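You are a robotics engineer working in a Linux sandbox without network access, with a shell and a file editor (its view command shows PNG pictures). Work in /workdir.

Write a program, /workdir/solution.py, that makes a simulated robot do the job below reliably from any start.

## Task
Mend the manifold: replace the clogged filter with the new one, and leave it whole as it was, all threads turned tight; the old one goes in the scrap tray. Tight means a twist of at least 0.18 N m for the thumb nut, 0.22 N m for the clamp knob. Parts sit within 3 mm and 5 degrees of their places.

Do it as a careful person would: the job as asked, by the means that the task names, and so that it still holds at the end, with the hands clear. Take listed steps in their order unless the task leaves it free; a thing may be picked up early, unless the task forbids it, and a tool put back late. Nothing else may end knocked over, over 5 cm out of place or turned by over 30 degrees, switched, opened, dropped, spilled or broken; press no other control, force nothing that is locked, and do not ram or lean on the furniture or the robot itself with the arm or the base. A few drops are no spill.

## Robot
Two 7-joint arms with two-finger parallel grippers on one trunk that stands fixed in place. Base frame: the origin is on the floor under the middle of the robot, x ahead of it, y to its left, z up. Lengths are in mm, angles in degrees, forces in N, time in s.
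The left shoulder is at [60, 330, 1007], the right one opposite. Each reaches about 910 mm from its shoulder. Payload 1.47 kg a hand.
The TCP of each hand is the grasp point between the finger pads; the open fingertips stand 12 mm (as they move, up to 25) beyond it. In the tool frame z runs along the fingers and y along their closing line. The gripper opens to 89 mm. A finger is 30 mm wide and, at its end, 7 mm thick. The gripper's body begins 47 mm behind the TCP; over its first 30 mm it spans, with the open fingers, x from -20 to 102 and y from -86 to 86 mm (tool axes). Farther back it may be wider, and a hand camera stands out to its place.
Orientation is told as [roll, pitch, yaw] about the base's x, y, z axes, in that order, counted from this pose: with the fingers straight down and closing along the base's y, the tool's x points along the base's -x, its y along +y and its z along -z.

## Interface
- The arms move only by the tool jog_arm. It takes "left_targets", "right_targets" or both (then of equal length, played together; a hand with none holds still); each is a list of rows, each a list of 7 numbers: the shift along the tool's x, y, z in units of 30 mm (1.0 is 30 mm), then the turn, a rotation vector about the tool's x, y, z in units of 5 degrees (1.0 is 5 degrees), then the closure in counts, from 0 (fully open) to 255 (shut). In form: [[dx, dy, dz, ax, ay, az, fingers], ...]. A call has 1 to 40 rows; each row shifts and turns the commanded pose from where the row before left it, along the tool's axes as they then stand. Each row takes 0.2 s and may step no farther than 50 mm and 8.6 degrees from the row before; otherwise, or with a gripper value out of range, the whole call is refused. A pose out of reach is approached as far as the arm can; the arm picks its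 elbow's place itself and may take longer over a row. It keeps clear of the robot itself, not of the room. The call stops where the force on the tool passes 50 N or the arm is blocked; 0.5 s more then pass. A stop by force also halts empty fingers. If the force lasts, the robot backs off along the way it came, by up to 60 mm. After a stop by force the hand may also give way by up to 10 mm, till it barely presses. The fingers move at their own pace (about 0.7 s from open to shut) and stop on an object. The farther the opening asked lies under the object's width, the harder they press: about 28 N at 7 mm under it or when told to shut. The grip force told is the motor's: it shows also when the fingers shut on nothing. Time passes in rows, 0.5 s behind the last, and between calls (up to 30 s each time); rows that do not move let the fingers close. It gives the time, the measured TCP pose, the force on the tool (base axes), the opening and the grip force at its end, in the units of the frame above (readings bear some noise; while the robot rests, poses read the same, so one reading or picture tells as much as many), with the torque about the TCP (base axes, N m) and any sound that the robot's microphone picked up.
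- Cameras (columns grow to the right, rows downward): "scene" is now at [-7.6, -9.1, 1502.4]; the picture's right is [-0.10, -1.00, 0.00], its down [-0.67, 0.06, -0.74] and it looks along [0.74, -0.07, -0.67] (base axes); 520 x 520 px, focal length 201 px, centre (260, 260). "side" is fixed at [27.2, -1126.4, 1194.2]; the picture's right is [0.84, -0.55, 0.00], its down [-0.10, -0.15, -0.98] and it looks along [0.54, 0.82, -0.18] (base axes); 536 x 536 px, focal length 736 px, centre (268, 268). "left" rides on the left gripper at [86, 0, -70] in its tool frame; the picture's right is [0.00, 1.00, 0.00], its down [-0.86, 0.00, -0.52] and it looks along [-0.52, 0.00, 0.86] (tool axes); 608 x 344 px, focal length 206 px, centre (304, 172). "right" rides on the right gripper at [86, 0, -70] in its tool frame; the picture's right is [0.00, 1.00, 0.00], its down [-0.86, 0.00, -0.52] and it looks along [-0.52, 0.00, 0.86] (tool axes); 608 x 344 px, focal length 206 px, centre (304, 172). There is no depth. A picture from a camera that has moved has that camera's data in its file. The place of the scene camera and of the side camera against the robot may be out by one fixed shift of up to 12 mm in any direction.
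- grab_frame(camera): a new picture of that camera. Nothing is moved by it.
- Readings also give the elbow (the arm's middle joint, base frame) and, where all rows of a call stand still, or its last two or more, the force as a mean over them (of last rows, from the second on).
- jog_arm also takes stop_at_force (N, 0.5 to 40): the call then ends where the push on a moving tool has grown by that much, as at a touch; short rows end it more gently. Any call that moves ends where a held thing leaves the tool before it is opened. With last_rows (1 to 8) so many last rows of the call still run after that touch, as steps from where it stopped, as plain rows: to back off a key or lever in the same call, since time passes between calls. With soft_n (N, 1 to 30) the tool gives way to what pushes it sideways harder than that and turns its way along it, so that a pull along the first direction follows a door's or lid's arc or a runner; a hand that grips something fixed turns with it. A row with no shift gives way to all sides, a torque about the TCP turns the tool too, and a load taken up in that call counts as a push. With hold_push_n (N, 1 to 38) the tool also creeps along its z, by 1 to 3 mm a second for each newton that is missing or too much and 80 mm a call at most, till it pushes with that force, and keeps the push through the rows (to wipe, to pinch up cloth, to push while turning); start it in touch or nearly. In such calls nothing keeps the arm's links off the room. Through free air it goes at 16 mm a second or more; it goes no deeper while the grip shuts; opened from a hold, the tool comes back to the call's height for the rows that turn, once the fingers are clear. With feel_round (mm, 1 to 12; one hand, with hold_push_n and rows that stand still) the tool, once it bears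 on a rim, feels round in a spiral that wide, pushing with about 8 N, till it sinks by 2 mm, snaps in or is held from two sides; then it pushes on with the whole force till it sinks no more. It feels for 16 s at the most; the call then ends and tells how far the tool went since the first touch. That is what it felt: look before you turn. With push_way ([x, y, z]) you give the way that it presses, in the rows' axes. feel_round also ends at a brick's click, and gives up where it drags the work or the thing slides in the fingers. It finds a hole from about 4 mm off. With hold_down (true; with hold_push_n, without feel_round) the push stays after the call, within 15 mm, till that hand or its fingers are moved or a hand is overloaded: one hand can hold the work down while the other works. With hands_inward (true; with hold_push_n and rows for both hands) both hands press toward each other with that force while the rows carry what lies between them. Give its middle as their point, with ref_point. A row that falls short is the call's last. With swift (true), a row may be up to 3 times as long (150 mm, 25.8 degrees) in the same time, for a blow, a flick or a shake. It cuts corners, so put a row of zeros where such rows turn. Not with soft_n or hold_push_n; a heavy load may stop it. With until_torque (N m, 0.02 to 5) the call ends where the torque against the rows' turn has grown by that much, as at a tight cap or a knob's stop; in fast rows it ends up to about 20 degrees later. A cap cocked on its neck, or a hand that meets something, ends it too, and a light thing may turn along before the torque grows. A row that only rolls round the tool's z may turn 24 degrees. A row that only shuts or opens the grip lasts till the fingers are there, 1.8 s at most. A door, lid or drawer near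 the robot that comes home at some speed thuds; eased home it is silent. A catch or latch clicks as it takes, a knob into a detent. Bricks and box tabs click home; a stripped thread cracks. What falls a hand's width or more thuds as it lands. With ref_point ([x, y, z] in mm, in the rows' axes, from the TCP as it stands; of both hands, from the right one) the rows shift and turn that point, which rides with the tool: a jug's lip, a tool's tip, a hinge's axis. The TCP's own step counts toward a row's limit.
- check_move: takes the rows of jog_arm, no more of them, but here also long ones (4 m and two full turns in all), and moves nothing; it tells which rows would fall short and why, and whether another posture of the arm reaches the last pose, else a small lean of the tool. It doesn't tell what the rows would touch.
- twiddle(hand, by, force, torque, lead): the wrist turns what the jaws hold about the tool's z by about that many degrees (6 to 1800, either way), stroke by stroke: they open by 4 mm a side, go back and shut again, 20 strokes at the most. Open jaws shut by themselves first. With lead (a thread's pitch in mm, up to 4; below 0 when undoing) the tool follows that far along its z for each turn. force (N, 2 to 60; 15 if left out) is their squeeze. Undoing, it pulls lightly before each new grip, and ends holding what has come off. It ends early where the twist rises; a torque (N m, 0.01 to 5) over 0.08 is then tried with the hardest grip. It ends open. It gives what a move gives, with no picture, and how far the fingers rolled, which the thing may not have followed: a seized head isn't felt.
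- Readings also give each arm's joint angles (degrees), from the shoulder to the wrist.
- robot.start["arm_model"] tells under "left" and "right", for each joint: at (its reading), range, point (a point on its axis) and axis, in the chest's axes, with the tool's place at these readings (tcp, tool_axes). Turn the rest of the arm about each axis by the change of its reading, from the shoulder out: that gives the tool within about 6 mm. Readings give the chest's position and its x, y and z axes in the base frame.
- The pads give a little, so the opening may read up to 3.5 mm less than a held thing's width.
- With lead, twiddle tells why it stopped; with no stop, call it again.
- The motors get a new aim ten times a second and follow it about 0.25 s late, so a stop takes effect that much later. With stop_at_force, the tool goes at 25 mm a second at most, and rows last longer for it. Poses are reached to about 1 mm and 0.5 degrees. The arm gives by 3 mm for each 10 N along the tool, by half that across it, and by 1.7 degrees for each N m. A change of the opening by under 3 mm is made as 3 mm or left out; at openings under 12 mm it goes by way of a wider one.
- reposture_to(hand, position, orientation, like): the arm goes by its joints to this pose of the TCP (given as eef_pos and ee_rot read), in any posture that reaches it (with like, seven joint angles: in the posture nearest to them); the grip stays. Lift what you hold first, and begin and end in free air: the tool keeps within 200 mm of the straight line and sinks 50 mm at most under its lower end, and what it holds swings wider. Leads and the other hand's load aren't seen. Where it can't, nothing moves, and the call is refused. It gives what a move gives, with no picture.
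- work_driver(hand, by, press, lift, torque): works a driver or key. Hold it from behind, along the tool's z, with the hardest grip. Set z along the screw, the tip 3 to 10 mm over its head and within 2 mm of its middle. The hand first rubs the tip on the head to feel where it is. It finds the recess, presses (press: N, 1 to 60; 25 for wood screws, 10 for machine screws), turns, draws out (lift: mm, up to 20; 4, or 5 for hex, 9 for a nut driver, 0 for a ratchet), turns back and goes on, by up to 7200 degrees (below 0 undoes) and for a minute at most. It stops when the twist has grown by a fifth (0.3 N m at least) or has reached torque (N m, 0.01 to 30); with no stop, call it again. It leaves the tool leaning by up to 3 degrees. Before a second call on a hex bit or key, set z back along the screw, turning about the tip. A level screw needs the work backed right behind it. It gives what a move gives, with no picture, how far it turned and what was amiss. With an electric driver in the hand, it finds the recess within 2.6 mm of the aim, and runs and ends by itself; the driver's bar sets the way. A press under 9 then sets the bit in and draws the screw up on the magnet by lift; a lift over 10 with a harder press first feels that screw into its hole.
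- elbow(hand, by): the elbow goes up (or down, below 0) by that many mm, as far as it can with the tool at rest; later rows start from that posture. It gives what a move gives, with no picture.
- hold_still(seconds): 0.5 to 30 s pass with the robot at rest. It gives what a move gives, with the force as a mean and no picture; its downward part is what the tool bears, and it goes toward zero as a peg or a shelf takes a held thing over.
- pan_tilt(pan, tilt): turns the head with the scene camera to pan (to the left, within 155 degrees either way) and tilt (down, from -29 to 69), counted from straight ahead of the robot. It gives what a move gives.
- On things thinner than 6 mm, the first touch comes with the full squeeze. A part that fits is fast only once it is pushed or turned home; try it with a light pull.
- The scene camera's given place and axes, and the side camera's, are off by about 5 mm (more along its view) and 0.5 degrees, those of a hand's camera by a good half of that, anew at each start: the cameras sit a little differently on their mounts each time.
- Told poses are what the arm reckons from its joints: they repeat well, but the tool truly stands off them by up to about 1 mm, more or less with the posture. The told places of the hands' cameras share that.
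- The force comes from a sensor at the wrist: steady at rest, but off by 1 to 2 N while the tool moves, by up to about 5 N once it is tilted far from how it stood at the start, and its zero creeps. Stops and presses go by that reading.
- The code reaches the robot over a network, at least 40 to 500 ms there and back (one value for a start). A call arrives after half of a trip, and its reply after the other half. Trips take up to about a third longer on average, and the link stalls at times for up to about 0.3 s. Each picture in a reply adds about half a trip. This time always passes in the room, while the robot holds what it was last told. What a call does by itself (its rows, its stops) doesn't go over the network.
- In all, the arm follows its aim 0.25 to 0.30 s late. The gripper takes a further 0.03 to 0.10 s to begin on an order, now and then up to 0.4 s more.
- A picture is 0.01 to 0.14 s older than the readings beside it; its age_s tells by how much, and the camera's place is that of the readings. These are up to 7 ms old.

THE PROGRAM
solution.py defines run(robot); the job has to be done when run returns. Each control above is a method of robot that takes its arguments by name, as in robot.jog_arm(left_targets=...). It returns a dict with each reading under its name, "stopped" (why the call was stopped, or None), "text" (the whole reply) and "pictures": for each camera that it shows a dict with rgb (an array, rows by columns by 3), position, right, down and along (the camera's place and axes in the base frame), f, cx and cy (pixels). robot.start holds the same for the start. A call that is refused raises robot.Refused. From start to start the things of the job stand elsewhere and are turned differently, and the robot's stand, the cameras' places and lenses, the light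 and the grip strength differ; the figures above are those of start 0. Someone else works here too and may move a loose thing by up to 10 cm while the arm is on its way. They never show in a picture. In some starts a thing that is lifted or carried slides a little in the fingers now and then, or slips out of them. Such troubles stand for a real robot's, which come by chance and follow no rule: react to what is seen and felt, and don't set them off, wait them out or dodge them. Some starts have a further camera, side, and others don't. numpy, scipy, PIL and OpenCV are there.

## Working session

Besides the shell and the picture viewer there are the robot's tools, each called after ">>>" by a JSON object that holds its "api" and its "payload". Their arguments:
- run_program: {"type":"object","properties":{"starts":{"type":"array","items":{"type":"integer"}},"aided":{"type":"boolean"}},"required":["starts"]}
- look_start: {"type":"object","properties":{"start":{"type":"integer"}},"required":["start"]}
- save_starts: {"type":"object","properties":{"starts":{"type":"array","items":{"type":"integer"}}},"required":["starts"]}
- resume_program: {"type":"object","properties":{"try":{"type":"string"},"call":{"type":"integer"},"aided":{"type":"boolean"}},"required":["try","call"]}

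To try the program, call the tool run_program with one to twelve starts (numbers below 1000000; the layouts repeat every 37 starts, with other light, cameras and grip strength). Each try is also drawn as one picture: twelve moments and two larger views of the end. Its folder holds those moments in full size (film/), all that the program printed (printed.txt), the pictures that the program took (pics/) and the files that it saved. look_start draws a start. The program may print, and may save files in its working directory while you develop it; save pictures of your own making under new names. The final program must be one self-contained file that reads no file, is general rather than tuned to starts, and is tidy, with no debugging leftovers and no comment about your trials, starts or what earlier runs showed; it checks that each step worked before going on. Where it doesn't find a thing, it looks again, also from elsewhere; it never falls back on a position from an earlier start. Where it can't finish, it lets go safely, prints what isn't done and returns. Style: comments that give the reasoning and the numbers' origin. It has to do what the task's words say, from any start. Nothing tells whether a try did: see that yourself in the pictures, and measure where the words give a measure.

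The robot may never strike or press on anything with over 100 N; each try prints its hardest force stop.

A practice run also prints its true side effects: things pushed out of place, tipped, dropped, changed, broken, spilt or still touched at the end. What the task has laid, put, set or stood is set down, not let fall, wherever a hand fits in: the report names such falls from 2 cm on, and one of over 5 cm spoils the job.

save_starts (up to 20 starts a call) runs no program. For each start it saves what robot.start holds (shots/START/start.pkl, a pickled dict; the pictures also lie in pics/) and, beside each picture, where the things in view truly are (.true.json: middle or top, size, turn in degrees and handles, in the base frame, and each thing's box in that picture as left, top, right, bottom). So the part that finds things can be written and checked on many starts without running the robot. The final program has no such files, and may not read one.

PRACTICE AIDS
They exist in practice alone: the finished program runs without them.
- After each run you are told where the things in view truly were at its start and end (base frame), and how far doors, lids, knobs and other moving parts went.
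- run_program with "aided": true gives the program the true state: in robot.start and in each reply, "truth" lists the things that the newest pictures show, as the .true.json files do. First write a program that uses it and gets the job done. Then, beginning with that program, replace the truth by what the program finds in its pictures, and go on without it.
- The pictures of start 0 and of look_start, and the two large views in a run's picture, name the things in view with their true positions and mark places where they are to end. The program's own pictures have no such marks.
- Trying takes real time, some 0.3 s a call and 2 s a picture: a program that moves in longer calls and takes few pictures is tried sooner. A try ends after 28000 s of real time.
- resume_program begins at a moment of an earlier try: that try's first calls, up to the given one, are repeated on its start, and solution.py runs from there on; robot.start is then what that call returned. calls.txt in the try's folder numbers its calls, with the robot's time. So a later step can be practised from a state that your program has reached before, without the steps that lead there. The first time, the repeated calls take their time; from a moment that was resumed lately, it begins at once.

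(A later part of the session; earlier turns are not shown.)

```bash
cd /workdir; tail -22 runs/010_start0/printed.txt | cut -c1-220; echo; awk '/> screw_tight/{f=1} f' runs/012_start5/trace.txt | grep -E "roll\(.*,-" | sed -E 's/err \[[^]]*\] //' | awk '{print $1,$(NF-8),$(NF-2)}' | tail -n +21 | tr '\n' ';' | cut -c1-900
```

```text
[1017.1] right turn -> [690.2, -100.2, 913.2] [0.1, 0.1, 107.1] F [1.0, -0.6, 1.2] M [0.08, -0.03, 0.24] op 37.6 27.3 J [26.3, 45.6, -11.2, 60.2, 8.2, 75.0, 89.2]
[1018.4] right turn -> [690.1, -100.2, 913.2] [0.1, 0.1, 105.0] F [-2.0, -1.9, 2.2] M [0.24, -0.05, 0.24] op 37.6 27.1 J [26.5, 45.6, -11.5, 60.2, 8.4, 75.1, 91.2]
[1019.6] right turn -> [690.1, -100.2, 913.2] [0.1, 0.1, 103.2] F [-0.6, -0.7, 1.3] M [-0.02, 0.12, 0.25] op 37.6 28.1 J [26.7, 45.6, -11.8, 60.3, 8.6, 75.0, 92.9]
[1020.9] right turn -> [690.1, -100.2, 913.2] [0.1, 0.1, 100.9] F [-2.0, -1.6, 2.4] M [0.1, 0.05, 0.3] op 37.6 27.8 J [26.9, 45.6, -12.2, 60.3, 8.9, 75.1, 95.0]
[1022.2] right turn -> [690.0, -100.2, 913.2] [0.1, 0.1, 99.1] F [0.9, -0.7, 1.1] M [0.0, 0.2, 0.29] op 37.6 28.0 J [27.1, 45.6, -12.5, 60.3, 9.1, 75.0, 96.8]
[1023.5] right turn -> [690.0, -100.2, 913.2] [0.1, 0.1, 97.2] F [-0.1, -1.9, 1.4] M [0.29, -0.3, 0.28] op 37.6 28.0 J [27.3, 45.6, -12.8, 60.3, 9.4, 75.1, 98.6]
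[1024.8] right turn -> [690.0, -100.2, 913.2] [0.1, 0.1, 95.1] F [0.2, -0.9, 1.5] M [0.03, 0.3, 0.31] op 37.6 28.1 J [27.5, 45.6, -13.2, 60.4, 9.6, 75.0, 100.6]
[1026.1] right turn -> [690.0, -100.2, 913.2] [0.1, 0.1, 93.1] F [-2.6, -2.0, 2.4] M [0.26, -0.37, 0.35] op 37.6 27.7 J [27.6, 45.7, -13.5, 60.2, 9.9, 75.2, 102.4]
[1027.4] right grip 98.16643159379407 -> [689.9, -100.7, 913.0] [0.1, 0.1, 92.5] F [0.0, -1.0, 1.2] M [0.15, 0.0, 0.03] op 54.0 0.0 J [27.7, 45.7, -13.6, 60.3, 10.0, 75.1, 103.0]
[1028.7] right go [ 689.9 -100.7  953. ] -> [689.9, -100.1, 953.9] [0.1, 0.1, 92.5] F [0.1, -1.1, 1.2] M [0.17, 0.02, 0.02] op 54.0 0.0 J [27.0, 45.7, -13.6, 53.6, 9.7, 81.8, 103.4]
    T bowl seal [690.0, -100.0, 782.0] [54.0, 54.0, 4.0] -90.0 0 [780.0, 784.0]
    T filter core [690.0, -100.0, 818.0] [20.0, 20.0, 60.0] -90.0 0 [788.0, 848.0]
    T new filter [690.0, -100.0, 818.0] [28.0, 28.0, 60.0] -145.0 0 [788.0, 848.0]
    T end disc [690.0, -100.0, 851.0] [32.0, 32.0, 6.0] -90.0 0 [848.0, 854.0]
    T filter bowl [690.0, -100.0, 831.0] [51.0, 51.0, 94.0] -91.0 0 [784.0, 878.0]
    T fiber washer [690.0, -100.0, 880.0] [22.0, 22.0, 4.0] -91.0 0 [878.0, 882.0]
    T thumb nut [690.0, -100.0, 859.0] [26.0, 26.0, 11.0] -43.0 0 [854.0, 865.0]
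    T clamp knob [690.0, -100.0, 894.0] [38.0, 38.0, 25.0] 119.0 0 [882.0, 907.0]
    T clogged filter [560.0, -421.0, 770.0] [28.0, 28.0, 60.0] -90.0 0 [740.0, 800.0]
    T scrap [745.0, 180.0, 744.0] [144.0, 104.0] -55.0 None None
    T leaflet [988.0, -203.0, 873.0] [420.0, 193.0, 265.0] -86.0 0 [740.0, 1005.0]
    T scrap tray [745.0, 180.0, 755.0] [150.0, 110.0, 30.0] -55.0 0 [740.0, 770.0]

943.5 47 -0.020;944.5 46 -0.020;945.4 46 -0.050;946.3 46 -0.040;947.3 45 -0.030;948.2 45 -0.050;949.1 45 -0.050;950.0 45 -0.020;951.0 45 -0.040;951.9 45 -0.040;952.8 45 -0.040;953.7 45 -0.050;954.6 45 -0.040;955.6 44 -0.060;956.5 44 -0.080;957.4 44 -0.090;958.4 43 -0.120;959.3 43 -0.080;960.2 43 -0.070;961.2 41 -0.090;962.1 41 -0.100;963.0 41 -0.080;964.0 39 -0.110;964.9 39 -0.110;965.9 35 -0.140;966.9 34 -0.110;967.9 32 -0.120;968.8 32 -0.150;969.8 30 -0.180;970.8 29 -0.140;971.8 27 -0.180;972.8 27 -0.090;973.8 26 -0.100;974.8 24 -0.090;983.2 -70 0.050;990.5 0 -0.090;996.7 -0 -0.150;1002.0 -0 -0.170;1007.3 -1 -0.160;1014.1 -1 -0.130;1021.5 -1 -0.190;1028.4 -2 -0.250;
```

```bash
cd /workdir; grep -E "match|TRUTH|^.{14} ?>|< cal|< surv|STOP" runs/012_start5/trace.txt | grep -v "torque grew" | sed -E 's/axis \[0.00 0.00 1.00\] //; s/stopped in row ([0-9]+).*as was asked.*/touch/' | cut -c1-130 | head -120
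```

```text
   13.2 #6      TRUTH bowl seal [640.0, 50.0, 782.0] tilt 0
   13.2 #6      TRUTH new filter [715.0, -45.0, 770.0] tilt 0
   13.2 #6      TRUTH filter bowl [640.0, 50.0, 831.0] tilt 0
   13.2 #6      TRUTH fiber washer [640.0, 50.0, 880.0] tilt 0
   13.2 #6      TRUTH clamp knob [640.0, 50.0, 894.0] tilt 0
   13.2 #6      TRUTH scrap [661.0, 418.0, 744.0] tilt None
   13.2 #6      TRUTH scrap tray [661.0, 418.0, 755.0] tilt 0
   13.2 #6      TRUTH leaflet [884.0, -18.0, 873.0] tilt 0
   17.1 #8      match view0 clamp knob 0.77 at [641.33 48.56 874.00] moved [-2.67 -3.44 0.00]
   17.1 #8      match view1 clamp knob 0.74 at [636.16 53.35 874.00] moved [-1.84 7.35 0.00]
   17.1 #8      match view0 new filter 0.79 at [718.70 -46.31 732.00] moved [-0.30 -2.31 0.00]
   17.1 #8      match view1 new filter 0.81 at [712.39 -45.66 732.00] moved [-0.61 4.34 0.00]
   17.1 #8   < survey = None post [641.33 48.56 732.00] tray [662.25 418.25 736.00] leaflet ([786.82 -35.00 0.00],[0.98 0.18 0.00]
   25.2 #13     match view2 clamp knob 0.58 at [640.31 50.76 874.00] moved [-1.02 2.20 0.00]
   26.9 #15     match view3 clamp knob 0.73 at [638.60 50.07 874.05] moved [-1.76 -0.57 0.00]
   28.8 #17     match view4 clamp knob 0.91 at [639.69 49.92 877.91] moved [-0.70 -0.70 0.00]
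   34.6 #20     match view5 clamp knob 0.95 at [641.50 50.47 879.56] moved [1.41 0.71 0.00]
   41.4 #24     match view6 clamp knob 0.90 at [640.10 51.08 879.57] moved [-0.50 0.53 0.00]
   48.1 #28     match view7 clamp knob 0.93 at [640.17 50.44 881.34] moved [-0.32 -0.43 0.00]
   54.4 #31      STOP touch
   55.5 #32  < calibrate = None post [640.41 50.76 739.33] cam [-0.56 0.83 -4.80 0.07 0.05 0.16]
   66.9 #37     match view8 clamp knob 0.52 at [640.41 46.19 881.33] moved [0.00 -4.57 0.00]
   68.7 #39     match view9 clamp knob 0.90 at [640.66 46.38 881.33] moved [0.25 -4.39 0.00]
   70.6 #41     match view10 clamp knob 0.53 at [641.94 47.50 881.33] moved [1.53 -3.26 0.00]
   70.6 #41  < calibrate = None post [640.41 50.76 739.33] cam [-1.67 -1.29 3.66 0.08 -0.11 -0.02]
   70.6 #41   > take_off(clamp knob,((left,0),(left,10),(left,20),(left,30),(left,40)))
   87.1 #48    > unscrew(left,clamp knob)
  196.6 #109     TRUTH clamp knob [640.0, 49.0, 903.0] tilt 0
  198.6 #110  > park(left,((left,0),(left,10),(left,20),(left,30),(left,40)))
  198.6 #110   > free_spot(left,((left,0),(left,10),(left,20),(left,30),(left,40)))
  198.6 #110   > hover(left,[580.41 190.76 739.33])
  203.7 #113   > check_grip(left)
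  203.7 #114      TRUTH clamp knob [581.0, 190.0, 782.0] tilt 0
  203.7 #114   > lower(left,[580.41 190.76 739.33],4)
  208.8 #116       STOP touch
  208.8 #116   > let_go(left,40)
  211.7 #119     TRUTH clamp knob [580.0, 190.0, 752.0] tilt 0
  211.7 #119     match view13 clamp knob 0.94 at [580.21 191.18 739.33] moved [0.12 -0.12 0.00]
  211.7 #119  > take_off(fiber washer,((left,0),(left,10),(left,20),(left,30),(left,40)))
  228.3 #128  > park(left,((left,0),(left,10),(left,20),(left,30),(left,40)))
  228.3 #128   > free_spot(left,((left,0),(left,10),(left,20),(left,30),(left,40)))
  228.3 #128   > hover(left,[580.41 -89.24 739.33])
  233.4 #131   > check_grip(left)
  233.4 #132      TRUTH fiber washer [580.0, -90.0, 772.0] tilt 0
  233.4 #132   > lower(left,[580.41 -89.24 739.33],4)
  238.4 #134       STOP touch
  238.4 #134   > let_go(left,28.50)
  241.1 #137     TRUTH fiber washer [580.0, -90.0, 742.0] tilt 0
  241.1 #137     match view16 fiber washer 0.93 at [580.61 -89.37 739.33] moved [-0.19 -0.11 0.00]
  241.1 #137  > take_off(filter bowl,((left,0),(left,10),(left,20),(left,30),(left,40)))
  260.9 #146  > park(left,((left,0),(left,10),(left,20),(left,30),(left,40)))
  260.9 #146   > free_spot(left,((left,0),(left,10),(left,20),(left,30),(left,40)))
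  260.9 #146   > hover(left,[720.41 280.76 739.33])
  266.5 #149   > check_grip(left)
  266.5 #150      TRUTH filter bowl [720.0, 279.0, 817.0] tilt 0
  266.5 #150      TRUTH clogged filter [640.0, 50.0, 818.0] tilt 0
  266.5 #150   > lower(left,[720.41 280.76 739.33],4)
  271.8 #152       STOP touch
  271.8 #152   > let_go(left,57)
  275.0 #155     TRUTH filter bowl [721.0, 279.0, 787.0] tilt 0
  275.0 #155     match view19 filter bowl 0.88 at [720.66 280.72 739.33] moved [-0.28 0.28 0.00]
  275.0 #155  > take_off(thumb nut,((left,0),(left,10),(left,20),(left,30),(left,40)))
  288.2 #161   > unscrew(left,thumb nut)
  402.1 #222     TRUTH end disc [640.0, 50.0, 851.0] tilt 0
  402.1 #222     TRUTH thumb nut [640.0, 50.0, 868.0] tilt 0
  405.5 #223  > park(left,((left,0),(left,10),(left,20),(left,30),(left,40)))
  405.5 #223   > free_spot(left,((left,0),(left,10),(left,20),(left,30),(left,40)))
  405.5 #223   > hover(left,[570.41 270.76 739.33])
  411.0 #226   > check_grip(left)
  411.0 #227      TRUTH thumb nut [570.0, 270.0, 775.0] tilt 0
  411.0 #227   > lower(left,[570.41 270.76 739.33],4)
  415.7 #229       STOP touch
  415.7 #229   > let_go(left,34)
  418.6 #232     TRUTH thumb nut [571.0, 270.0, 745.0] tilt 0
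  418.6 #232     match view22 thumb nut 0.96 at [570.83 270.79 739.33] moved [0.42 -0.31 0.00]
  418.6 #232  > take_off(end disc,((left,0),(left,10),(left,20),(left,30),(left,40)))
  438.6 #241  > park(left,((left,0),(left,10),(left,20),(left,30),(left,40)))
  438.6 #241   > free_spot(left,((left,0),(left,10),(left,20),(left,30),(left,40)))
  438.6 #241   > hover(left,[550.41 140.76 739.33])
  444.3 #244   > check_grip(left)
  444.3 #245      TRUTH end disc [550.0, 140.0, 773.0] tilt 0
  444.3 #245   > lower(left,[550.41 140.76 739.33],4)
  449.3 #247       STOP touch
  449.3 #247   > let_go(left,30.50)
  452.1 #250     TRUTH end disc [550.0, 140.0, 743.0] tilt 0
  452.1 #250     match view25 end disc 0.91 at [550.35 140.77 739.33] moved [0.11 -0.30 0.00]
  452.1 #250  > take_off(clogged filter,((left,0),(left,10),(left,20),(left,30),(left,40)))
  467.2 #258     TRUTH filter core [640.0, 50.0, 818.0] tilt 0
  467.2 #258     TRUTH clogged filter [640.0, 49.0, 818.0] tilt 0
  474.2 #259  > put_in_tray(left)
  474.2 #259   > hover(left,[662.25 418.25 813.33])
  480.1 #262   > check_grip(left)
  480.1 #263      TRUTH clogged filter [662.0, 418.0, 874.0] tilt 0
  481.8 #264   > lower(left,[662.04 420.82 743.33],5)
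  487.1 #266       STOP touch
  487.1 #266   > let_go(left,45)
  490.2 #269     TRUTH clogged filter [662.0, 420.0, 774.0] tilt 0
  490.2 #269     match view28 clogged filter 0.81 at [661.14 421.20 743.33] moved [-1.26 0.00 0.00]
  490.2 #269  > pick(new filter,((left,0),(left,10),(left,20),(left,30),(left,40)))
  490.2 #269   > sight(left,new filter)
  497.1 #273      match view29 fiber washer 0.80 at [581.70 -89.81 739.33] moved [1.08 -0.43 0.00]
  497.1 #273      match view29 filter bowl 0.82 at [721.80 281.66 739.33] moved [1.14 0.94 0.00]
  497.1 #273      match view29 end disc 0.47 at [672.26 110.45 739.33] moved [-6.09 11.68 0.00]
  497.1 #273      match view29 end disc 0.46 at [626.40 56.02 739.33] moved [10.05 11.25 0.00]
  497.1 #273      match view29 clogged filter 0.74 at [663.71 419.83 743.33] moved [2.58 -1.37 0.00]
  497.1 #273      match view29 new filter 0.94 at [716.26 -44.33 739.33] moved [3.87 1.33 0.00]
  501.4 #276     match view30 new filter 0.92 at [715.66 -43.86 739.33] moved [-0.60 0.47 0.00]
  506.8 #280     match view31 new filter 0.84 at [715.17 -44.33 739.33] moved [-1.09 0.00 0.00]
  515.9 #286  > put_on_post(left)
  519.7 #288   > check_grip(left)
  519.7 #289      TRUTH new filter [640.0, 50.0, 933.0] tilt 0
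  537.8 #292      STOP touch
  537.8 #292   > let_go(left,78.30)
  541.5 #295     TRUTH filter core [639.0, 50.0, 818.0] tilt 0
  541.5 #295     TRUTH new filter [639.0, 50.0, 818.0] tilt 0
  541.5 #295     match view34 new filter 0.73 at [640.41 50.76 788.31] moved [0.00 0.00 0.98]
  541.5 #295  > pick(end disc,((left,0),(left,10),(left,20),(left,30),(left,40)))
  541.5 #295   > sight(left,end disc)
  546.3 #299      match view35 clamp knob 0.89 at [580.87 190.52 739.33] moved [0.66 -0.66 0.00]
  546.3 #299      match view35 fiber washer 0.88 at [581.41 -91.74 739.33] moved [-0.29 -1.93 0.00]
```

```bash
cd /workdir; awk '/> put_on_post/{f=1} /> let_go|> screw_tight/{f=0} f' runs/012_start5/trace.txt | grep -E "touch=5|put_on_post|go\(.*,0\)\) " | sed -E 's/go\(left,//; s/,pace.*bound=True//' | cut -c1-150 | head -40
```

```text
  515.9 #286  > put_on_post(left)
  537.8 #292   ([637.90 51.97 849.09],154.30,10)) = False err [0.00 0.00 0.00] z 852.2 yaw 154 F [1.30 -0.20 0.70] M 0.030 w 27.6
  563.3 #312  > put_on_post(left)
  565.4 #313   ([550.39 141.25 944.37],278.94,0)) = True err [-0.59 0.75 0.13] z 944.5 yaw 279 F [0.20 -0.20 -0.30] M 0.010 w 32.0
  569.7 #314   ([640.54 50.70 944.37],154.30,0)) = True err [-0.54 -0.30 0.83] z 945.2 yaw 154 F [0.30 -0.10 -0.10] M 0.020 w 32.0
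  570.9 #315   ([640.54 50.70 927.60],154.30,0)) = True err [-0.64 -0.30 0.20] z 927.8 yaw 154 F [0.00 0.00 0.10] M 0.000 w 32.0
  572.3 #317   ([640.54 50.70 922.60],154.30,0)) = True err [-0.74 0.70 0.30] z 922.9 yaw 154 F [0.30 -0.20 0.00] M 0.010 w 32.0
  584.9 #319   ([640.54 50.70 869.60],154.30,0)) = False err [0.00 0.00 0.00] z 872.7 yaw 154 F [0.00 -0.20 0.40] M 0.010 w 32.0
  612.5 #339  > put_on_post(left)
  614.6 #340   ([570.49 270.93 946.17],173.40,0)) = True err [-0.49 -0.23 0.03] z 946.2 yaw 173 F [0.00 -0.50 -0.50] M 0.000 w 25.2
  619.0 #341   ([640.40 50.80 946.17],289.30,0)) = True err [0.10 -0.60 -0.87] z 945.3 yaw 289 F [-0.20 -0.50 -0.30] M 0.030 w 25.2
  620.1 #342   ([640.40 50.80 929.20],289.30,0)) = True err [-0.50 0.10 -0.00] z 929.2 yaw 289 F [0.20 0.30 -0.30] M 0.010 w 25.2
  621.6 #344   ([640.40 50.80 924.20],289.30,0)) = True err [-0.20 -0.90 -0.20] z 924.0 yaw 289 F [-0.20 0.10 -0.30] M 0.010 w 25.2
  629.7 #345   ([640.40 50.80 883.20],289.30,0)) = False err [0.00 0.00 0.00] z 889.2 yaw 289 F [0.10 0.10 0.20] M 0.020 w 25.2
  632.0 #347   ([640.40 50.80 891.70],289.30,0)) = True err [0.50 -0.00 0.40] z 892.1 yaw 289 F [0.30 0.90 -0.60] M -0.010 w 25.2
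  634.1 #348   ([640.40 50.80 883.20],289.30,0)) = False err [0.00 0.00 0.00] z 889.1 yaw 289 F [-0.30 0.50 0.40] M 0.000 w 25.2
  636.3 #350   ([641.20 50.80 891.60],289.30,0)) = True err [-0.70 -0.10 -0.10] z 891.5 yaw 289 F [0.00 0.10 -0.80] M 0.020 w 25.2
  638.3 #351   ([641.20 50.80 883.20],289.30,0)) = False err [0.00 0.00 0.00] z 889.3 yaw 289 F [-0.40 0.50 0.10] M 0.010 w 25.2
  640.6 #353   ([640.80 51.50 891.80],289.30,0)) = True err [0.40 -0.60 -0.30] z 891.5 yaw 289 F [-0.10 -0.30 -0.80] M 0.020 w 25.2
  642.8 #354   ([640.80 51.50 883.20],289.30,0)) = False err [0.00 0.00 0.00] z 889.3 yaw 289 F [-0.40 -0.20 0.50] M 0.010 w 25.2
  645.0 #356   ([640.00 51.50 891.80],289.30,0)) = True err [0.20 0.00 0.40] z 892.2 yaw 289 F [1.00 -0.50 -0.50] M 0.000 w 25.2
  647.4 #357   ([640.00 51.50 883.20],289.30,0)) = False err [0.00 0.00 0.00] z 889.2 yaw 289 F [0.10 -0.30 0.40] M 0.010 w 25.2
  649.6 #359   ([639.60 50.80 891.70],289.30,0)) = True err [0.40 0.30 -0.10] z 891.6 yaw 289 F [1.70 -0.30 -0.80] M 0.010 w 25.2
  652.1 #360   ([639.60 50.80 883.20],289.30,0)) = False err [0.00 0.00 0.00] z 889.1 yaw 289 F [1.00 0.10 0.30] M 0.010 w 25.2
  654.4 #362   ([640.00 50.11 891.60],289.30,0)) = True err [0.00 0.49 -0.20] z 891.4 yaw 289 F [2.40 0.50 -1.30] M 0.000 w 25.2
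  656.6 #363   ([640.00 50.11 883.20],289.30,0)) = False err [0.00 0.00 0.00] z 889.1 yaw 289 F [3.60 0.40 -0.30] M 0.010 w 25.2
  658.9 #365   ([640.80 50.11 891.60],289.30,0)) = True err [-0.40 0.29 -0.20] z 891.4 yaw 289 F [2.20 2.30 0.20] M 0.010 w 25.2
  661.0 #366   ([640.80 50.11 883.20],289.30,0)) = False err [0.00 0.00 0.00] z 889.1 yaw 289 F [1.60 2.10 0.10] M 0.010 w 25.2
  663.3 #368   ([642.00 50.80 891.60],289.30,0)) = True err [-1.40 -0.10 -1.30] z 890.3 yaw 289 F [-0.30 2.50 -0.10] M 0.000 w 25.2
  665.2 #369   ([642.00 50.80 883.20],289.30,0)) = False err [0.00 0.00 0.00] z 889.2 yaw 289 F [-1.50 2.00 1.10] M 0.010 w 25.2
  667.5 #371   ([641.78 51.60 891.70],289.30,0)) = True err [-0.98 -0.80 -1.60] z 890.1 yaw 289 F [-1.60 2.30 -0.90] M 0.010 w 25.2
  669.3 #372   ([641.78 51.60 883.20],289.30,0)) = False err [0.00 0.00 0.00] z 889.4 yaw 289 F [-3.50 2.70 1.80] M 0.010 w 25.2
  671.6 #374   ([641.20 52.19 891.90],289.30,0)) = True err [0.00 -1.39 -2.20] z 889.7 yaw 289 F [-2.60 1.20 -0.80] M 0.020 w 25.2
  673.8 #375   ([641.20 52.19 883.20],289.30,0)) = False err [0.00 0.00 0.00] z 889.4 yaw 289 F [-2.60 0.60 1.00] M 0.000 w 25.2
  676.1 #377   ([640.40 52.40 891.90],289.30,0)) = True err [0.40 -0.60 -0.60] z 891.3 yaw 289 F [-0.80 -2.70 -1.20] M 0.000 w 25.2
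  678.3 #378   ([640.40 52.40 883.20],289.30,0)) = False err [0.00 0.00 0.00] z 889.4 yaw 289 F [-2.10 -2.30 0.10] M 0.000 w 25.2
  680.6 #380   ([639.60 52.19 891.90],289.30,0)) = True err [1.00 -0.49 -0.50] z 891.4 yaw 289 F [1.50 -4.30 -1.20] M 0.010 w 25.2
  683.0 #381   ([639.60 52.19 883.20],289.30,0)) = False err [0.00 0.00 0.00] z 889.5 yaw 289 F [0.50 -3.10 -1.00] M 0.010 w 25.2
  685.3 #383   ([639.01 51.60 892.00],289.30,0)) = True err [0.99 0.40 -0.10] z 891.9 yaw 289 F [3.50 -4.60 -1.30] M 0.010 w 25.2
  687.8 #384   ([639.01 51.60 883.20],289.30,0)) = False err [0.00 0.00 0.00] z 889.5 yaw 289 F [3.40 -3.20 -0.80] M 0.010 w 25.2
```

View /workdir/runs/012_start5/film.png

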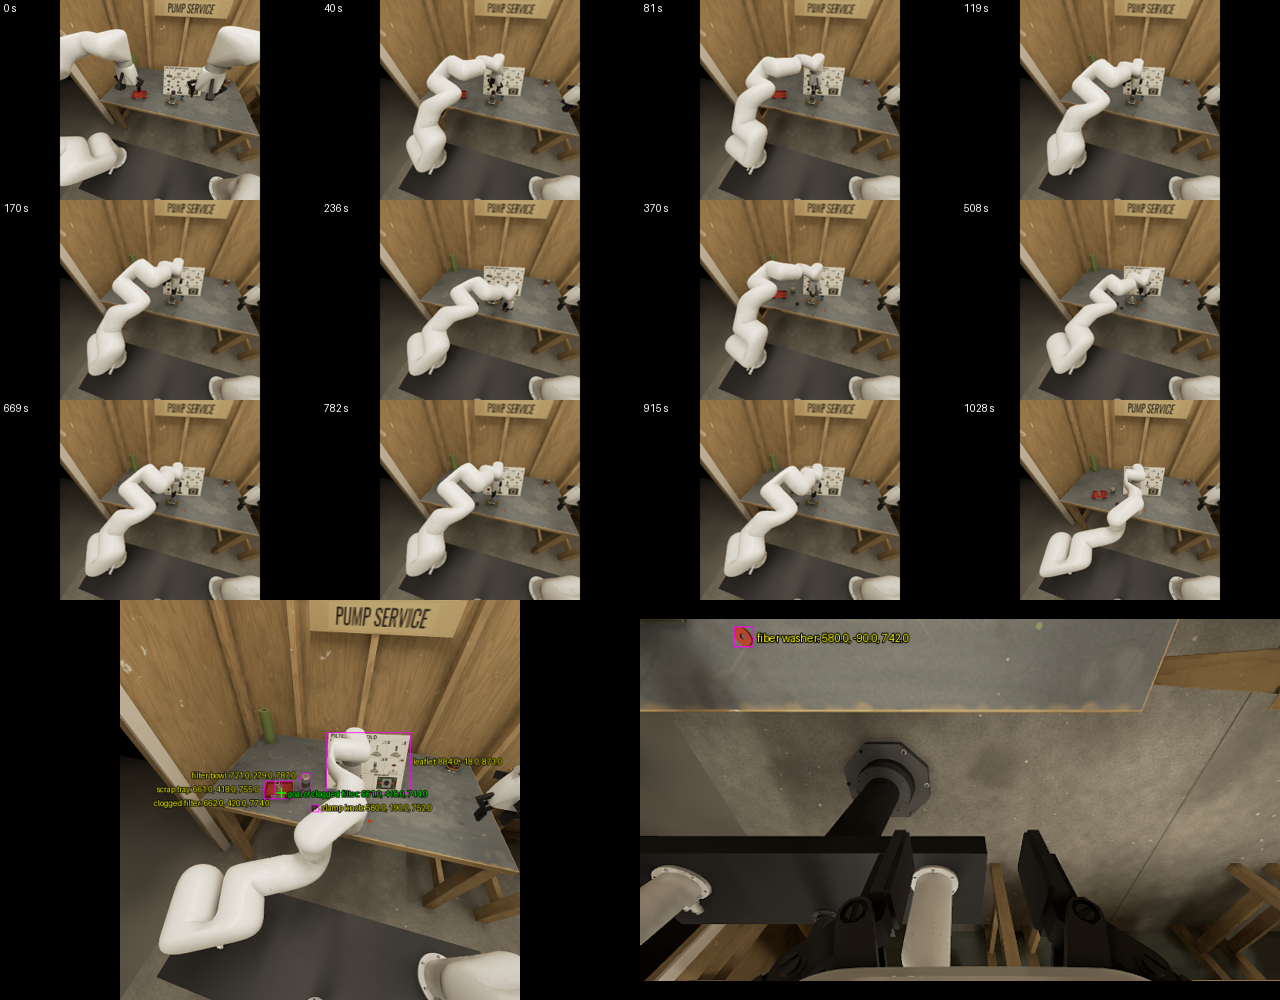

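```bash
cd /workdir; ls; ls runs | tail -20; cat src/a_head.py
```

```text
dev
pics
runs
shots
solution.py
src
start0
003_start0
004_start0
005_start0
006_start0
007_start0
008_start0
009_start0
010_start0
011_start0
011_start10
011_start14
011_start17
011_start19
011_start21
011_start34
011_start5
012_start0
012_start5
"""Mend the manifold: take its stack off the post, swap the filter, build it up again.

The stack is, from the top: clamp knob, fiber washer, bowl, thumb nut, end disc, filter.
Everything is found with the hand cameras and confirmed by touch or by a second look.
Lengths are in mm, angles in degrees, forces in N and torques in N m.
"""
from collections import namedtuple

import cv2
import numpy as np
from scipy.optimize import least_squares
from scipy.spatial.transform import Rotation

UP = np.array([0.0, 0.0, 1.0])


class Trouble(Exception):
    """A step has failed and cannot be made good."""


class Dropped(Exception):
    """The carried part has left the fingers."""


# ---------------------------------------------------------------------------------------
# The parts. All are round, so a few measures taken from close pictures describe them.
#   seat:    height of the foot above the bench when the part is in its place
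#   bite:    how far below its top the fingertips take it (flat parts: all but 0.5 mm)
#   rims:    its visible circles, as (radius, height, end face +1/-1/0, lies on the wall)
#   patches: its coloured rings, as (radius, height, end face or 0 for the wall, colour);
#            the first one's colour is what the part is searched for by
#   wall:    heights between which it has its full radius
Part = namedtuple("Part", "name radius height seat bite rims patches wall")


def ring(name, radius, bore, height, seat, bite, colour, band=None):
    """A part that is alike at both ends; band is the height of its coloured end rings."""
    rims = [(r, h, face, r == radius) for r in (radius, bore)
            for h, face in ((height, 1), (0, -1))]
    patches = [((radius + bore) / 2, h, face, colour) for h, face in ((height, 1), (0, -1))]
    if band:
        rims += [(radius, band, 0, True), (radius, height - band, 0, True)]
    inset = (band or height) / 2
    patches += [(radius, inset, 0, colour), (radius, height - inset, 0, colour)]
    return Part(name, radius, height, seat, bite, tuple(rims), tuple(patches), (0, height))


KNOB = Part("clamp knob", 19, 25, 142, 15,
            ((19, 25, 1, True), (19, 14, -1, True), (2.2, 25, 1, False), (8, 0, -1, False)),
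            ((12, 25, 1, "black"), (0.6, 25, 1, "brass"), (19, 20, 0, "black"),
             (14, 14, -1, "black")), (14, 25))
BOWL = Part("filter bowl", 25.5, 94, 44, 32,
            ((22.5, 94, 1, False), (3.1, 94, 1, False), (25.5, 90.5, 0, True),
             (25.5, 61, 0, True), (25.5, 30, 0, True), (25.5, 0, -1, True)),
            ((25.5, 38, 0, "green"), (25.5, 53, 0, "green"), (1, 94, 1, "black")), (0, 90))
WASHER = ring("fiber washer", 11, 3.3, 4, 138, 3.5, "red")
NUT = ring("thumb nut", 13, 5.2, 11, 114, 9, "brass")
DISC = ring("end disc", 16, 5.4, 6, 108, 5.5, "black")
OLD_FILTER = ring("clogged filter", 14, 10.4, 60, 48, 20, "beige", band=5)
NEW_FILTER = ring("new filter", 14, 10.4, 60, 48, 20, "blue", band=5)

STACK_TOP = KNOB.seat + KNOB.height
ROD_TOP = 155           # tip of the post above the bench
TRAY_SIZE = (150, 110)
TRAY_RIM, TRAY_FLOOR = 30, 4

# Where a part is: the middle of its foot, and the direction from there to its top.
Place = namedtuple("Place", "foot axis")


def unit(vector):
    return vector / np.linalg.norm(vector, axis=-1, keepdims=True)


def heading(angle):
    """The level direction at this angle from the base's x."""
    return np.array([np.cos(np.radians(angle)), np.sin(np.radians(angle)), 0.0])


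def apart(a, b):
    """Distance of two points as seen from above."""
    return np.hypot(a[..., 0] - b[..., 0], a[..., 1] - b[..., 1])


def middle(part, place):
    return place.foot + place.axis * part.height / 2
```

```bash
cd /workdir; cat src/b_vision.py
```

```text
# ---------------------------------------------------------------------------------------
# Seeing

def ramp(value, low, high):
    return np.clip((value - low) / (high - low), 0, 1)


def sample(image, pixels):
    """The image's values at a table of (column, row) places; 0 outside the picture."""
    return cv2.remap(image, np.float32(pixels), None, cv2.INTER_LINEAR)


class View:
    """A picture of a hand camera, with the edge and colour maps that parts are matched to."""

    def __init__(self, picture, hand):
        self.f = picture["f"]
        self.centre = np.array([picture["cx"], picture["cy"]]) - 0.5
        self.hand, self.p, self.R = hand, hand.p, hand.R
        self.mount(hand.camera_error)
        self.free = self.outside_gripper(picture["rgb"].shape[:2], hand.opening)

        # The commonest hue is the bench's grey; dividing by it cancels light and colour cast.
        rgb = cv2.GaussianBlur(picture["rgb"].astype(np.float32), (0, 0), 0.7)
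        usual = rgb[(self.free > 0) & (rgb.min(2) > 35)][::7]
        for _ in range(3):
            off = np.linalg.norm(unit(usual) - unit(np.median(usual, axis=0)), axis=1)
            usual = usual[off <= np.percentile(off, 70)]
        rgb /= np.median(usual, axis=0)
        self.rgb = rgb
        # Logarithms make edges and hues the same in light and shade; the 0.1 hides grain.
        log = np.log(rgb + 0.1)
        dx = cv2.Sobel(log, cv2.CV_32F, 1, 0, ksize=1) / 2
        dy = cv2.Sobel(log, cv2.CV_32F, 0, 1, ksize=1) / 2
        xx, xy, yy = (dx * dx).sum(2), (dx * dy).sum(2), (dy * dy).sum(2)
        self.gradients = np.dstack([xx + yy, xx - yy, 2 * xy])

        red, blue = log[..., 0] - log[..., 1], log[..., 2] - log[..., 1]
        self.grey = rgb.mean(2)
        around = cv2.blur(self.grey * self.free, (81, 81)) / (cv2.blur(self.free, (81, 81)) + 1e-3)
        self.colours = {
            "red": ramp(red, 0.3, 0.55),
            "brass": ramp(-blue, 0.25, 0.5) * ramp(red, 0, 0.1) * ramp(-red, -0.6, -0.45),
            "beige": ramp(red - blue, 0.12, 0.25) * ramp(blue, -0.65, -0.45) * ramp(-red, -0.35, -0.25),
            "green": ramp(-blue, 0.12, 0.22) * ramp(-red, -0.12, -0.06),
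            "blue": ramp(blue - red, 0.25, 0.55),
            "black": ramp(-self.grey / np.maximum(around, 0.5), -0.85, -0.65)
            * ramp(-np.hypot(red, blue), -0.35, -0.2),
        }

    def mount(self, error):
        """Place the camera, given its shift and turn (six numbers) from the told mount."""
        axes = self.R @ self.hand.camera_axes
        self.eye = self.p + self.R @ self.hand.camera_at + axes @ error[:3]
        self.axes = axes @ Rotation.from_rotvec(error[3:], degrees=True).as_matrix()

    def project(self, points):
        seen = (points - self.eye) @ self.axes
        return seen[..., :2] / np.maximum(seen[..., 2:], 1) * self.f + self.centre

    def scale(self, point):
        """Pixels to the millimetre at this point."""
        return self.f / max((point - self.eye) @ self.axes[:, 2], 50)

    def outside_gripper(self, shape, opening):
        """1 where the picture shows the room, 0 on the fingers and the palm (4 mm to spare)."""
        free = np.ones(shape, np.float32)
        inner, tip = opening / 2, fingertip(opening)
        finger = ((inner - 2, tip + 3), (inner + 10, tip + 3), (inner - 2, -25), (inner + 20, -15))
        linkage = ((inner, -15), (inner + 20, -15), (inner / 2 + 52, -45), (5, -45))
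        for side in (1, -1):
            for piece in (finger, linkage):
                corners = np.array([[x, side * y, z] for x in (-17, 17) for y, z in piece])
                outline = self.project(self.p + corners @ self.R.T).astype(np.int32)
                cv2.fillConvexPoly(free, cv2.convexHull(outline), 0)
        free[-35:] = 0
        return free

    def from_above(self, image, xs, ys, z):
        """The image laid onto the level plane z, with rows along xs and columns along ys."""
        grid = np.stack([*np.meshgrid(xs, ys, indexing="ij"), np.full((len(xs), len(ys)), z)], -1)
        return sample(image, self.project(grid))


class Shape:
    """Points on the edges and patches of a part that one view can see at a given place."""

    def __init__(self, view, part, place):
        self.view = view
        foot, axis = place
        across = unit(np.cross(axis, view.eye - foot + [0.01, 0.02, 0]))
        turn = np.linspace(0, 2 * np.pi, 32, endpoint=False)[:, None]
        outward = np.cos(turn) * across + np.sin(turn) * np.cross(axis, across)

        def circle(radius, height, face, wall):
            points = foot + height * axis + radius * outward
            to_eye = unit(view.eye - points)
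            seen = (face * to_eye @ axis > 0.15) | (wall & ((to_eye * outward).sum(1) > 0.15))
            return points[seen], np.cross(axis, outward[seen])

        edges = [circle(*rim) for rim in part.rims]
        # The wall's two outlines lie where the sight lines graze it.
        toward = np.cross(across, axis)
        graze = min(part.radius / max((view.eye - foot) @ toward, 1e-3), 1)
        if graze < 1:
            heights = np.arange(part.wall[0] + 2, part.wall[1], 6)[:, None]
            for side in (1, -1):
                out = graze * toward + side * np.sqrt(1 - graze ** 2) * across
                edges.append((foot + part.radius * out + heights * axis, np.tile(axis, (len(heights), 1))))
        self.points, along = (np.concatenate(column) for column in zip(*edges))
        run = view.project(self.points + 0.1 * along) - view.project(self.points)
        normal = np.arctan2(run[:, 0], -run[:, 1])
        self.cos, self.sin = np.cos(2 * normal), np.sin(2 * normal)
        self.patches = [(circle(r, h, face, face == 0)[0][::2], colour)
                        for r, h, face, colour in part.patches]

    def edges(self, shifts):
        """For each shift and edge point: the squared gradient, and the part of it that lies
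        across the edge less the part that lies along it."""
        pixels = self.view.project(self.points + shifts[:, None])
        total, straight, slanted = np.moveaxis(sample(self.view.gradients, pixels), 2, 0)
        return total, straight * self.cos + slanted * self.sin

    def likeness(self, shifts):
        """0 to 1: edges run the right way, whatever their contrast, and the colours agree."""
        total, across = self.edges(shifts)
        outline = (across / (total + 0.03 ** 2)).mean(1)      # 0.03 a pixel is mere grain
        colours = [sample(self.view.colours[colour], self.view.project(points + shifts[:, None]))
                   for points, colour in self.patches if len(points)]
        return np.sqrt(np.maximum(outline, 0) * np.concatenate(colours, 1).mean(1))

    def sharpness(self, shifts):
        """Peaks where the model's edges lie exactly on the picture's."""
        total, across = self.edges(shifts)
        return np.sqrt(np.maximum(total + across, 0) / 2).mean(1)


def lattice(directions, span, step):
    """All shifts of up to span along one or two directions."""
    ticks = np.arange(-np.ceil(span / step), np.ceil(span / step) + 1) * step
    return np.stack(np.meshgrid(*[ticks] * len(directions)), -1).reshape(-1, len(directions)) @ directions


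LEVEL = np.eye(3)[:2]
SEEN = 0.55             # likeness from which a part counts as seen


def match(view, part, place, span, directions=LEVEL):
    """Slide the part about this place until it fits the picture; gives (likeness, place)."""
    pixel = 1 / view.scale(middle(part, place))
    shifts = lattice(directions, span, 1.3 * pixel)
    foot = place.foot + shifts[Shape(view, part, place).likeness(shifts).argmax()]
    shape = Shape(view, part, Place(foot, place.axis))
    shifts = lattice(directions, 1.5 * pixel, 0.15 * pixel)
    shift = shifts[shape.sharpness(shifts).argmax()]
    return shape.likeness(shift[None])[0], Place(foot + shift, place.axis)


def spots_of(view, colour, radius, xs, ys, z, allowed):
    """The most marked spots of this colour and size on the plane z, where allowed."""
    seen = view.from_above(view.colours[colour] * view.free, xs, ys, z)
    size = radius / (xs[1] - xs[0])
    spot = cv2.GaussianBlur(seen, (0, 0), 0.6 * size) - cv2.GaussianBlur(seen, (0, 0), 1.6 * size)
    peak = (spot == cv2.dilate(spot, np.ones((2 * int(size) + 1,) * 2))) & (spot > 0.05)
    rows, columns = np.nonzero(peak)
    points = [np.array([xs[rows[k]], ys[columns[k]], z]) for k in np.argsort(-spot[peak])]
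    return [point for point in points if allowed(point)][:5]


def bench_height(views):
    """The level at which the bench's stains and scratches coincide in two views from above."""
    xs, ys = np.arange(450, 950, 4.0), np.arange(-380, 380, 4.0)
    marks = [np.clip(cv2.GaussianBlur(v.grey, (0, 0), 1.5) - cv2.GaussianBlur(v.grey, (0, 0), 4),
                     -0.01, 0.01) * cv2.erode(v.free, np.ones((15, 15))) for v in views]

    def agreement(z):
        a, b = (v.from_above(m, xs, ys, z) for v, m in zip(views, marks))
        # Lines that run from one camera to the other coincide at any level: take them out.
        a, b = (m - m.mean(1, keepdims=True) * (m != 0) for m in (a, b))
        # The cameras are not calibrated yet and may disagree by 8 mm in x.
        return max((np.roll(a, k, 0) * b).sum() for k in range(-2, 3)) / np.sqrt(
            (a * a).sum() * (b * b).sum() + 1e-12)

    return max(np.arange(600, 900, 4.0), key=agreement)


def strongest_line(evidence, xs, ys, length):
    """The stretch of this length, within 25 degrees of the y axis, with the most evidence.
    Gives its middle and the level normal that points away from the robot."""
    step = ys[1] - ys[0]
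    rows, columns = np.indices(evidence.shape)
    best = -np.inf
    for slope in np.tan(np.radians(np.arange(-25, 25.1, 0.5))):
        sheared = sample(evidence, np.dstack([columns, rows + slope * ys[columns] / step]))
        summed = cv2.blur(sheared, (int(length / step), 1), borderType=cv2.BORDER_CONSTANT)
        if summed.max() > best:
            best = summed.max()
            i, j = np.unravel_index(summed.argmax(), summed.shape)
            line = np.array([xs[i] + slope * ys[j], ys[j], 0]), unit(np.array([1, -slope, 0]))
    return line


def find_tray(views, xs, ys, level):
    """The middle of the red tray, or None. What is hidden counts neither for nor against."""
    step = xs[1] - xs[0]
    votes = sum(v.from_above((2 * v.colours["red"] - 1) * v.free, xs, ys, level + TRAY_RIM / 2)
                for v in views)
    u, w = np.meshgrid(*[np.arange(-96, 97, step)] * 2, indexing="ij")
    best, found = 0.3, None       # at least three tenths of it must show
    for angle in np.radians(np.arange(0, 180, 10)):
        box = ((abs(u * np.cos(angle) + w * np.sin(angle)) < TRAY_SIZE[0] / 2)
               & (abs(w * np.cos(angle) - u * np.sin(angle)) < TRAY_SIZE[1] / 2))
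        cover = cv2.filter2D(votes, -1, np.float32(box / box.sum()), borderType=cv2.BORDER_CONSTANT)
        if cover.max() > best:
            best = cover.max()
            i, j = np.nonzero(cover > 0.97 * best)
            found = np.array([xs[i].mean(), ys[j].mean(), level + TRAY_FLOOR])
    return found
```

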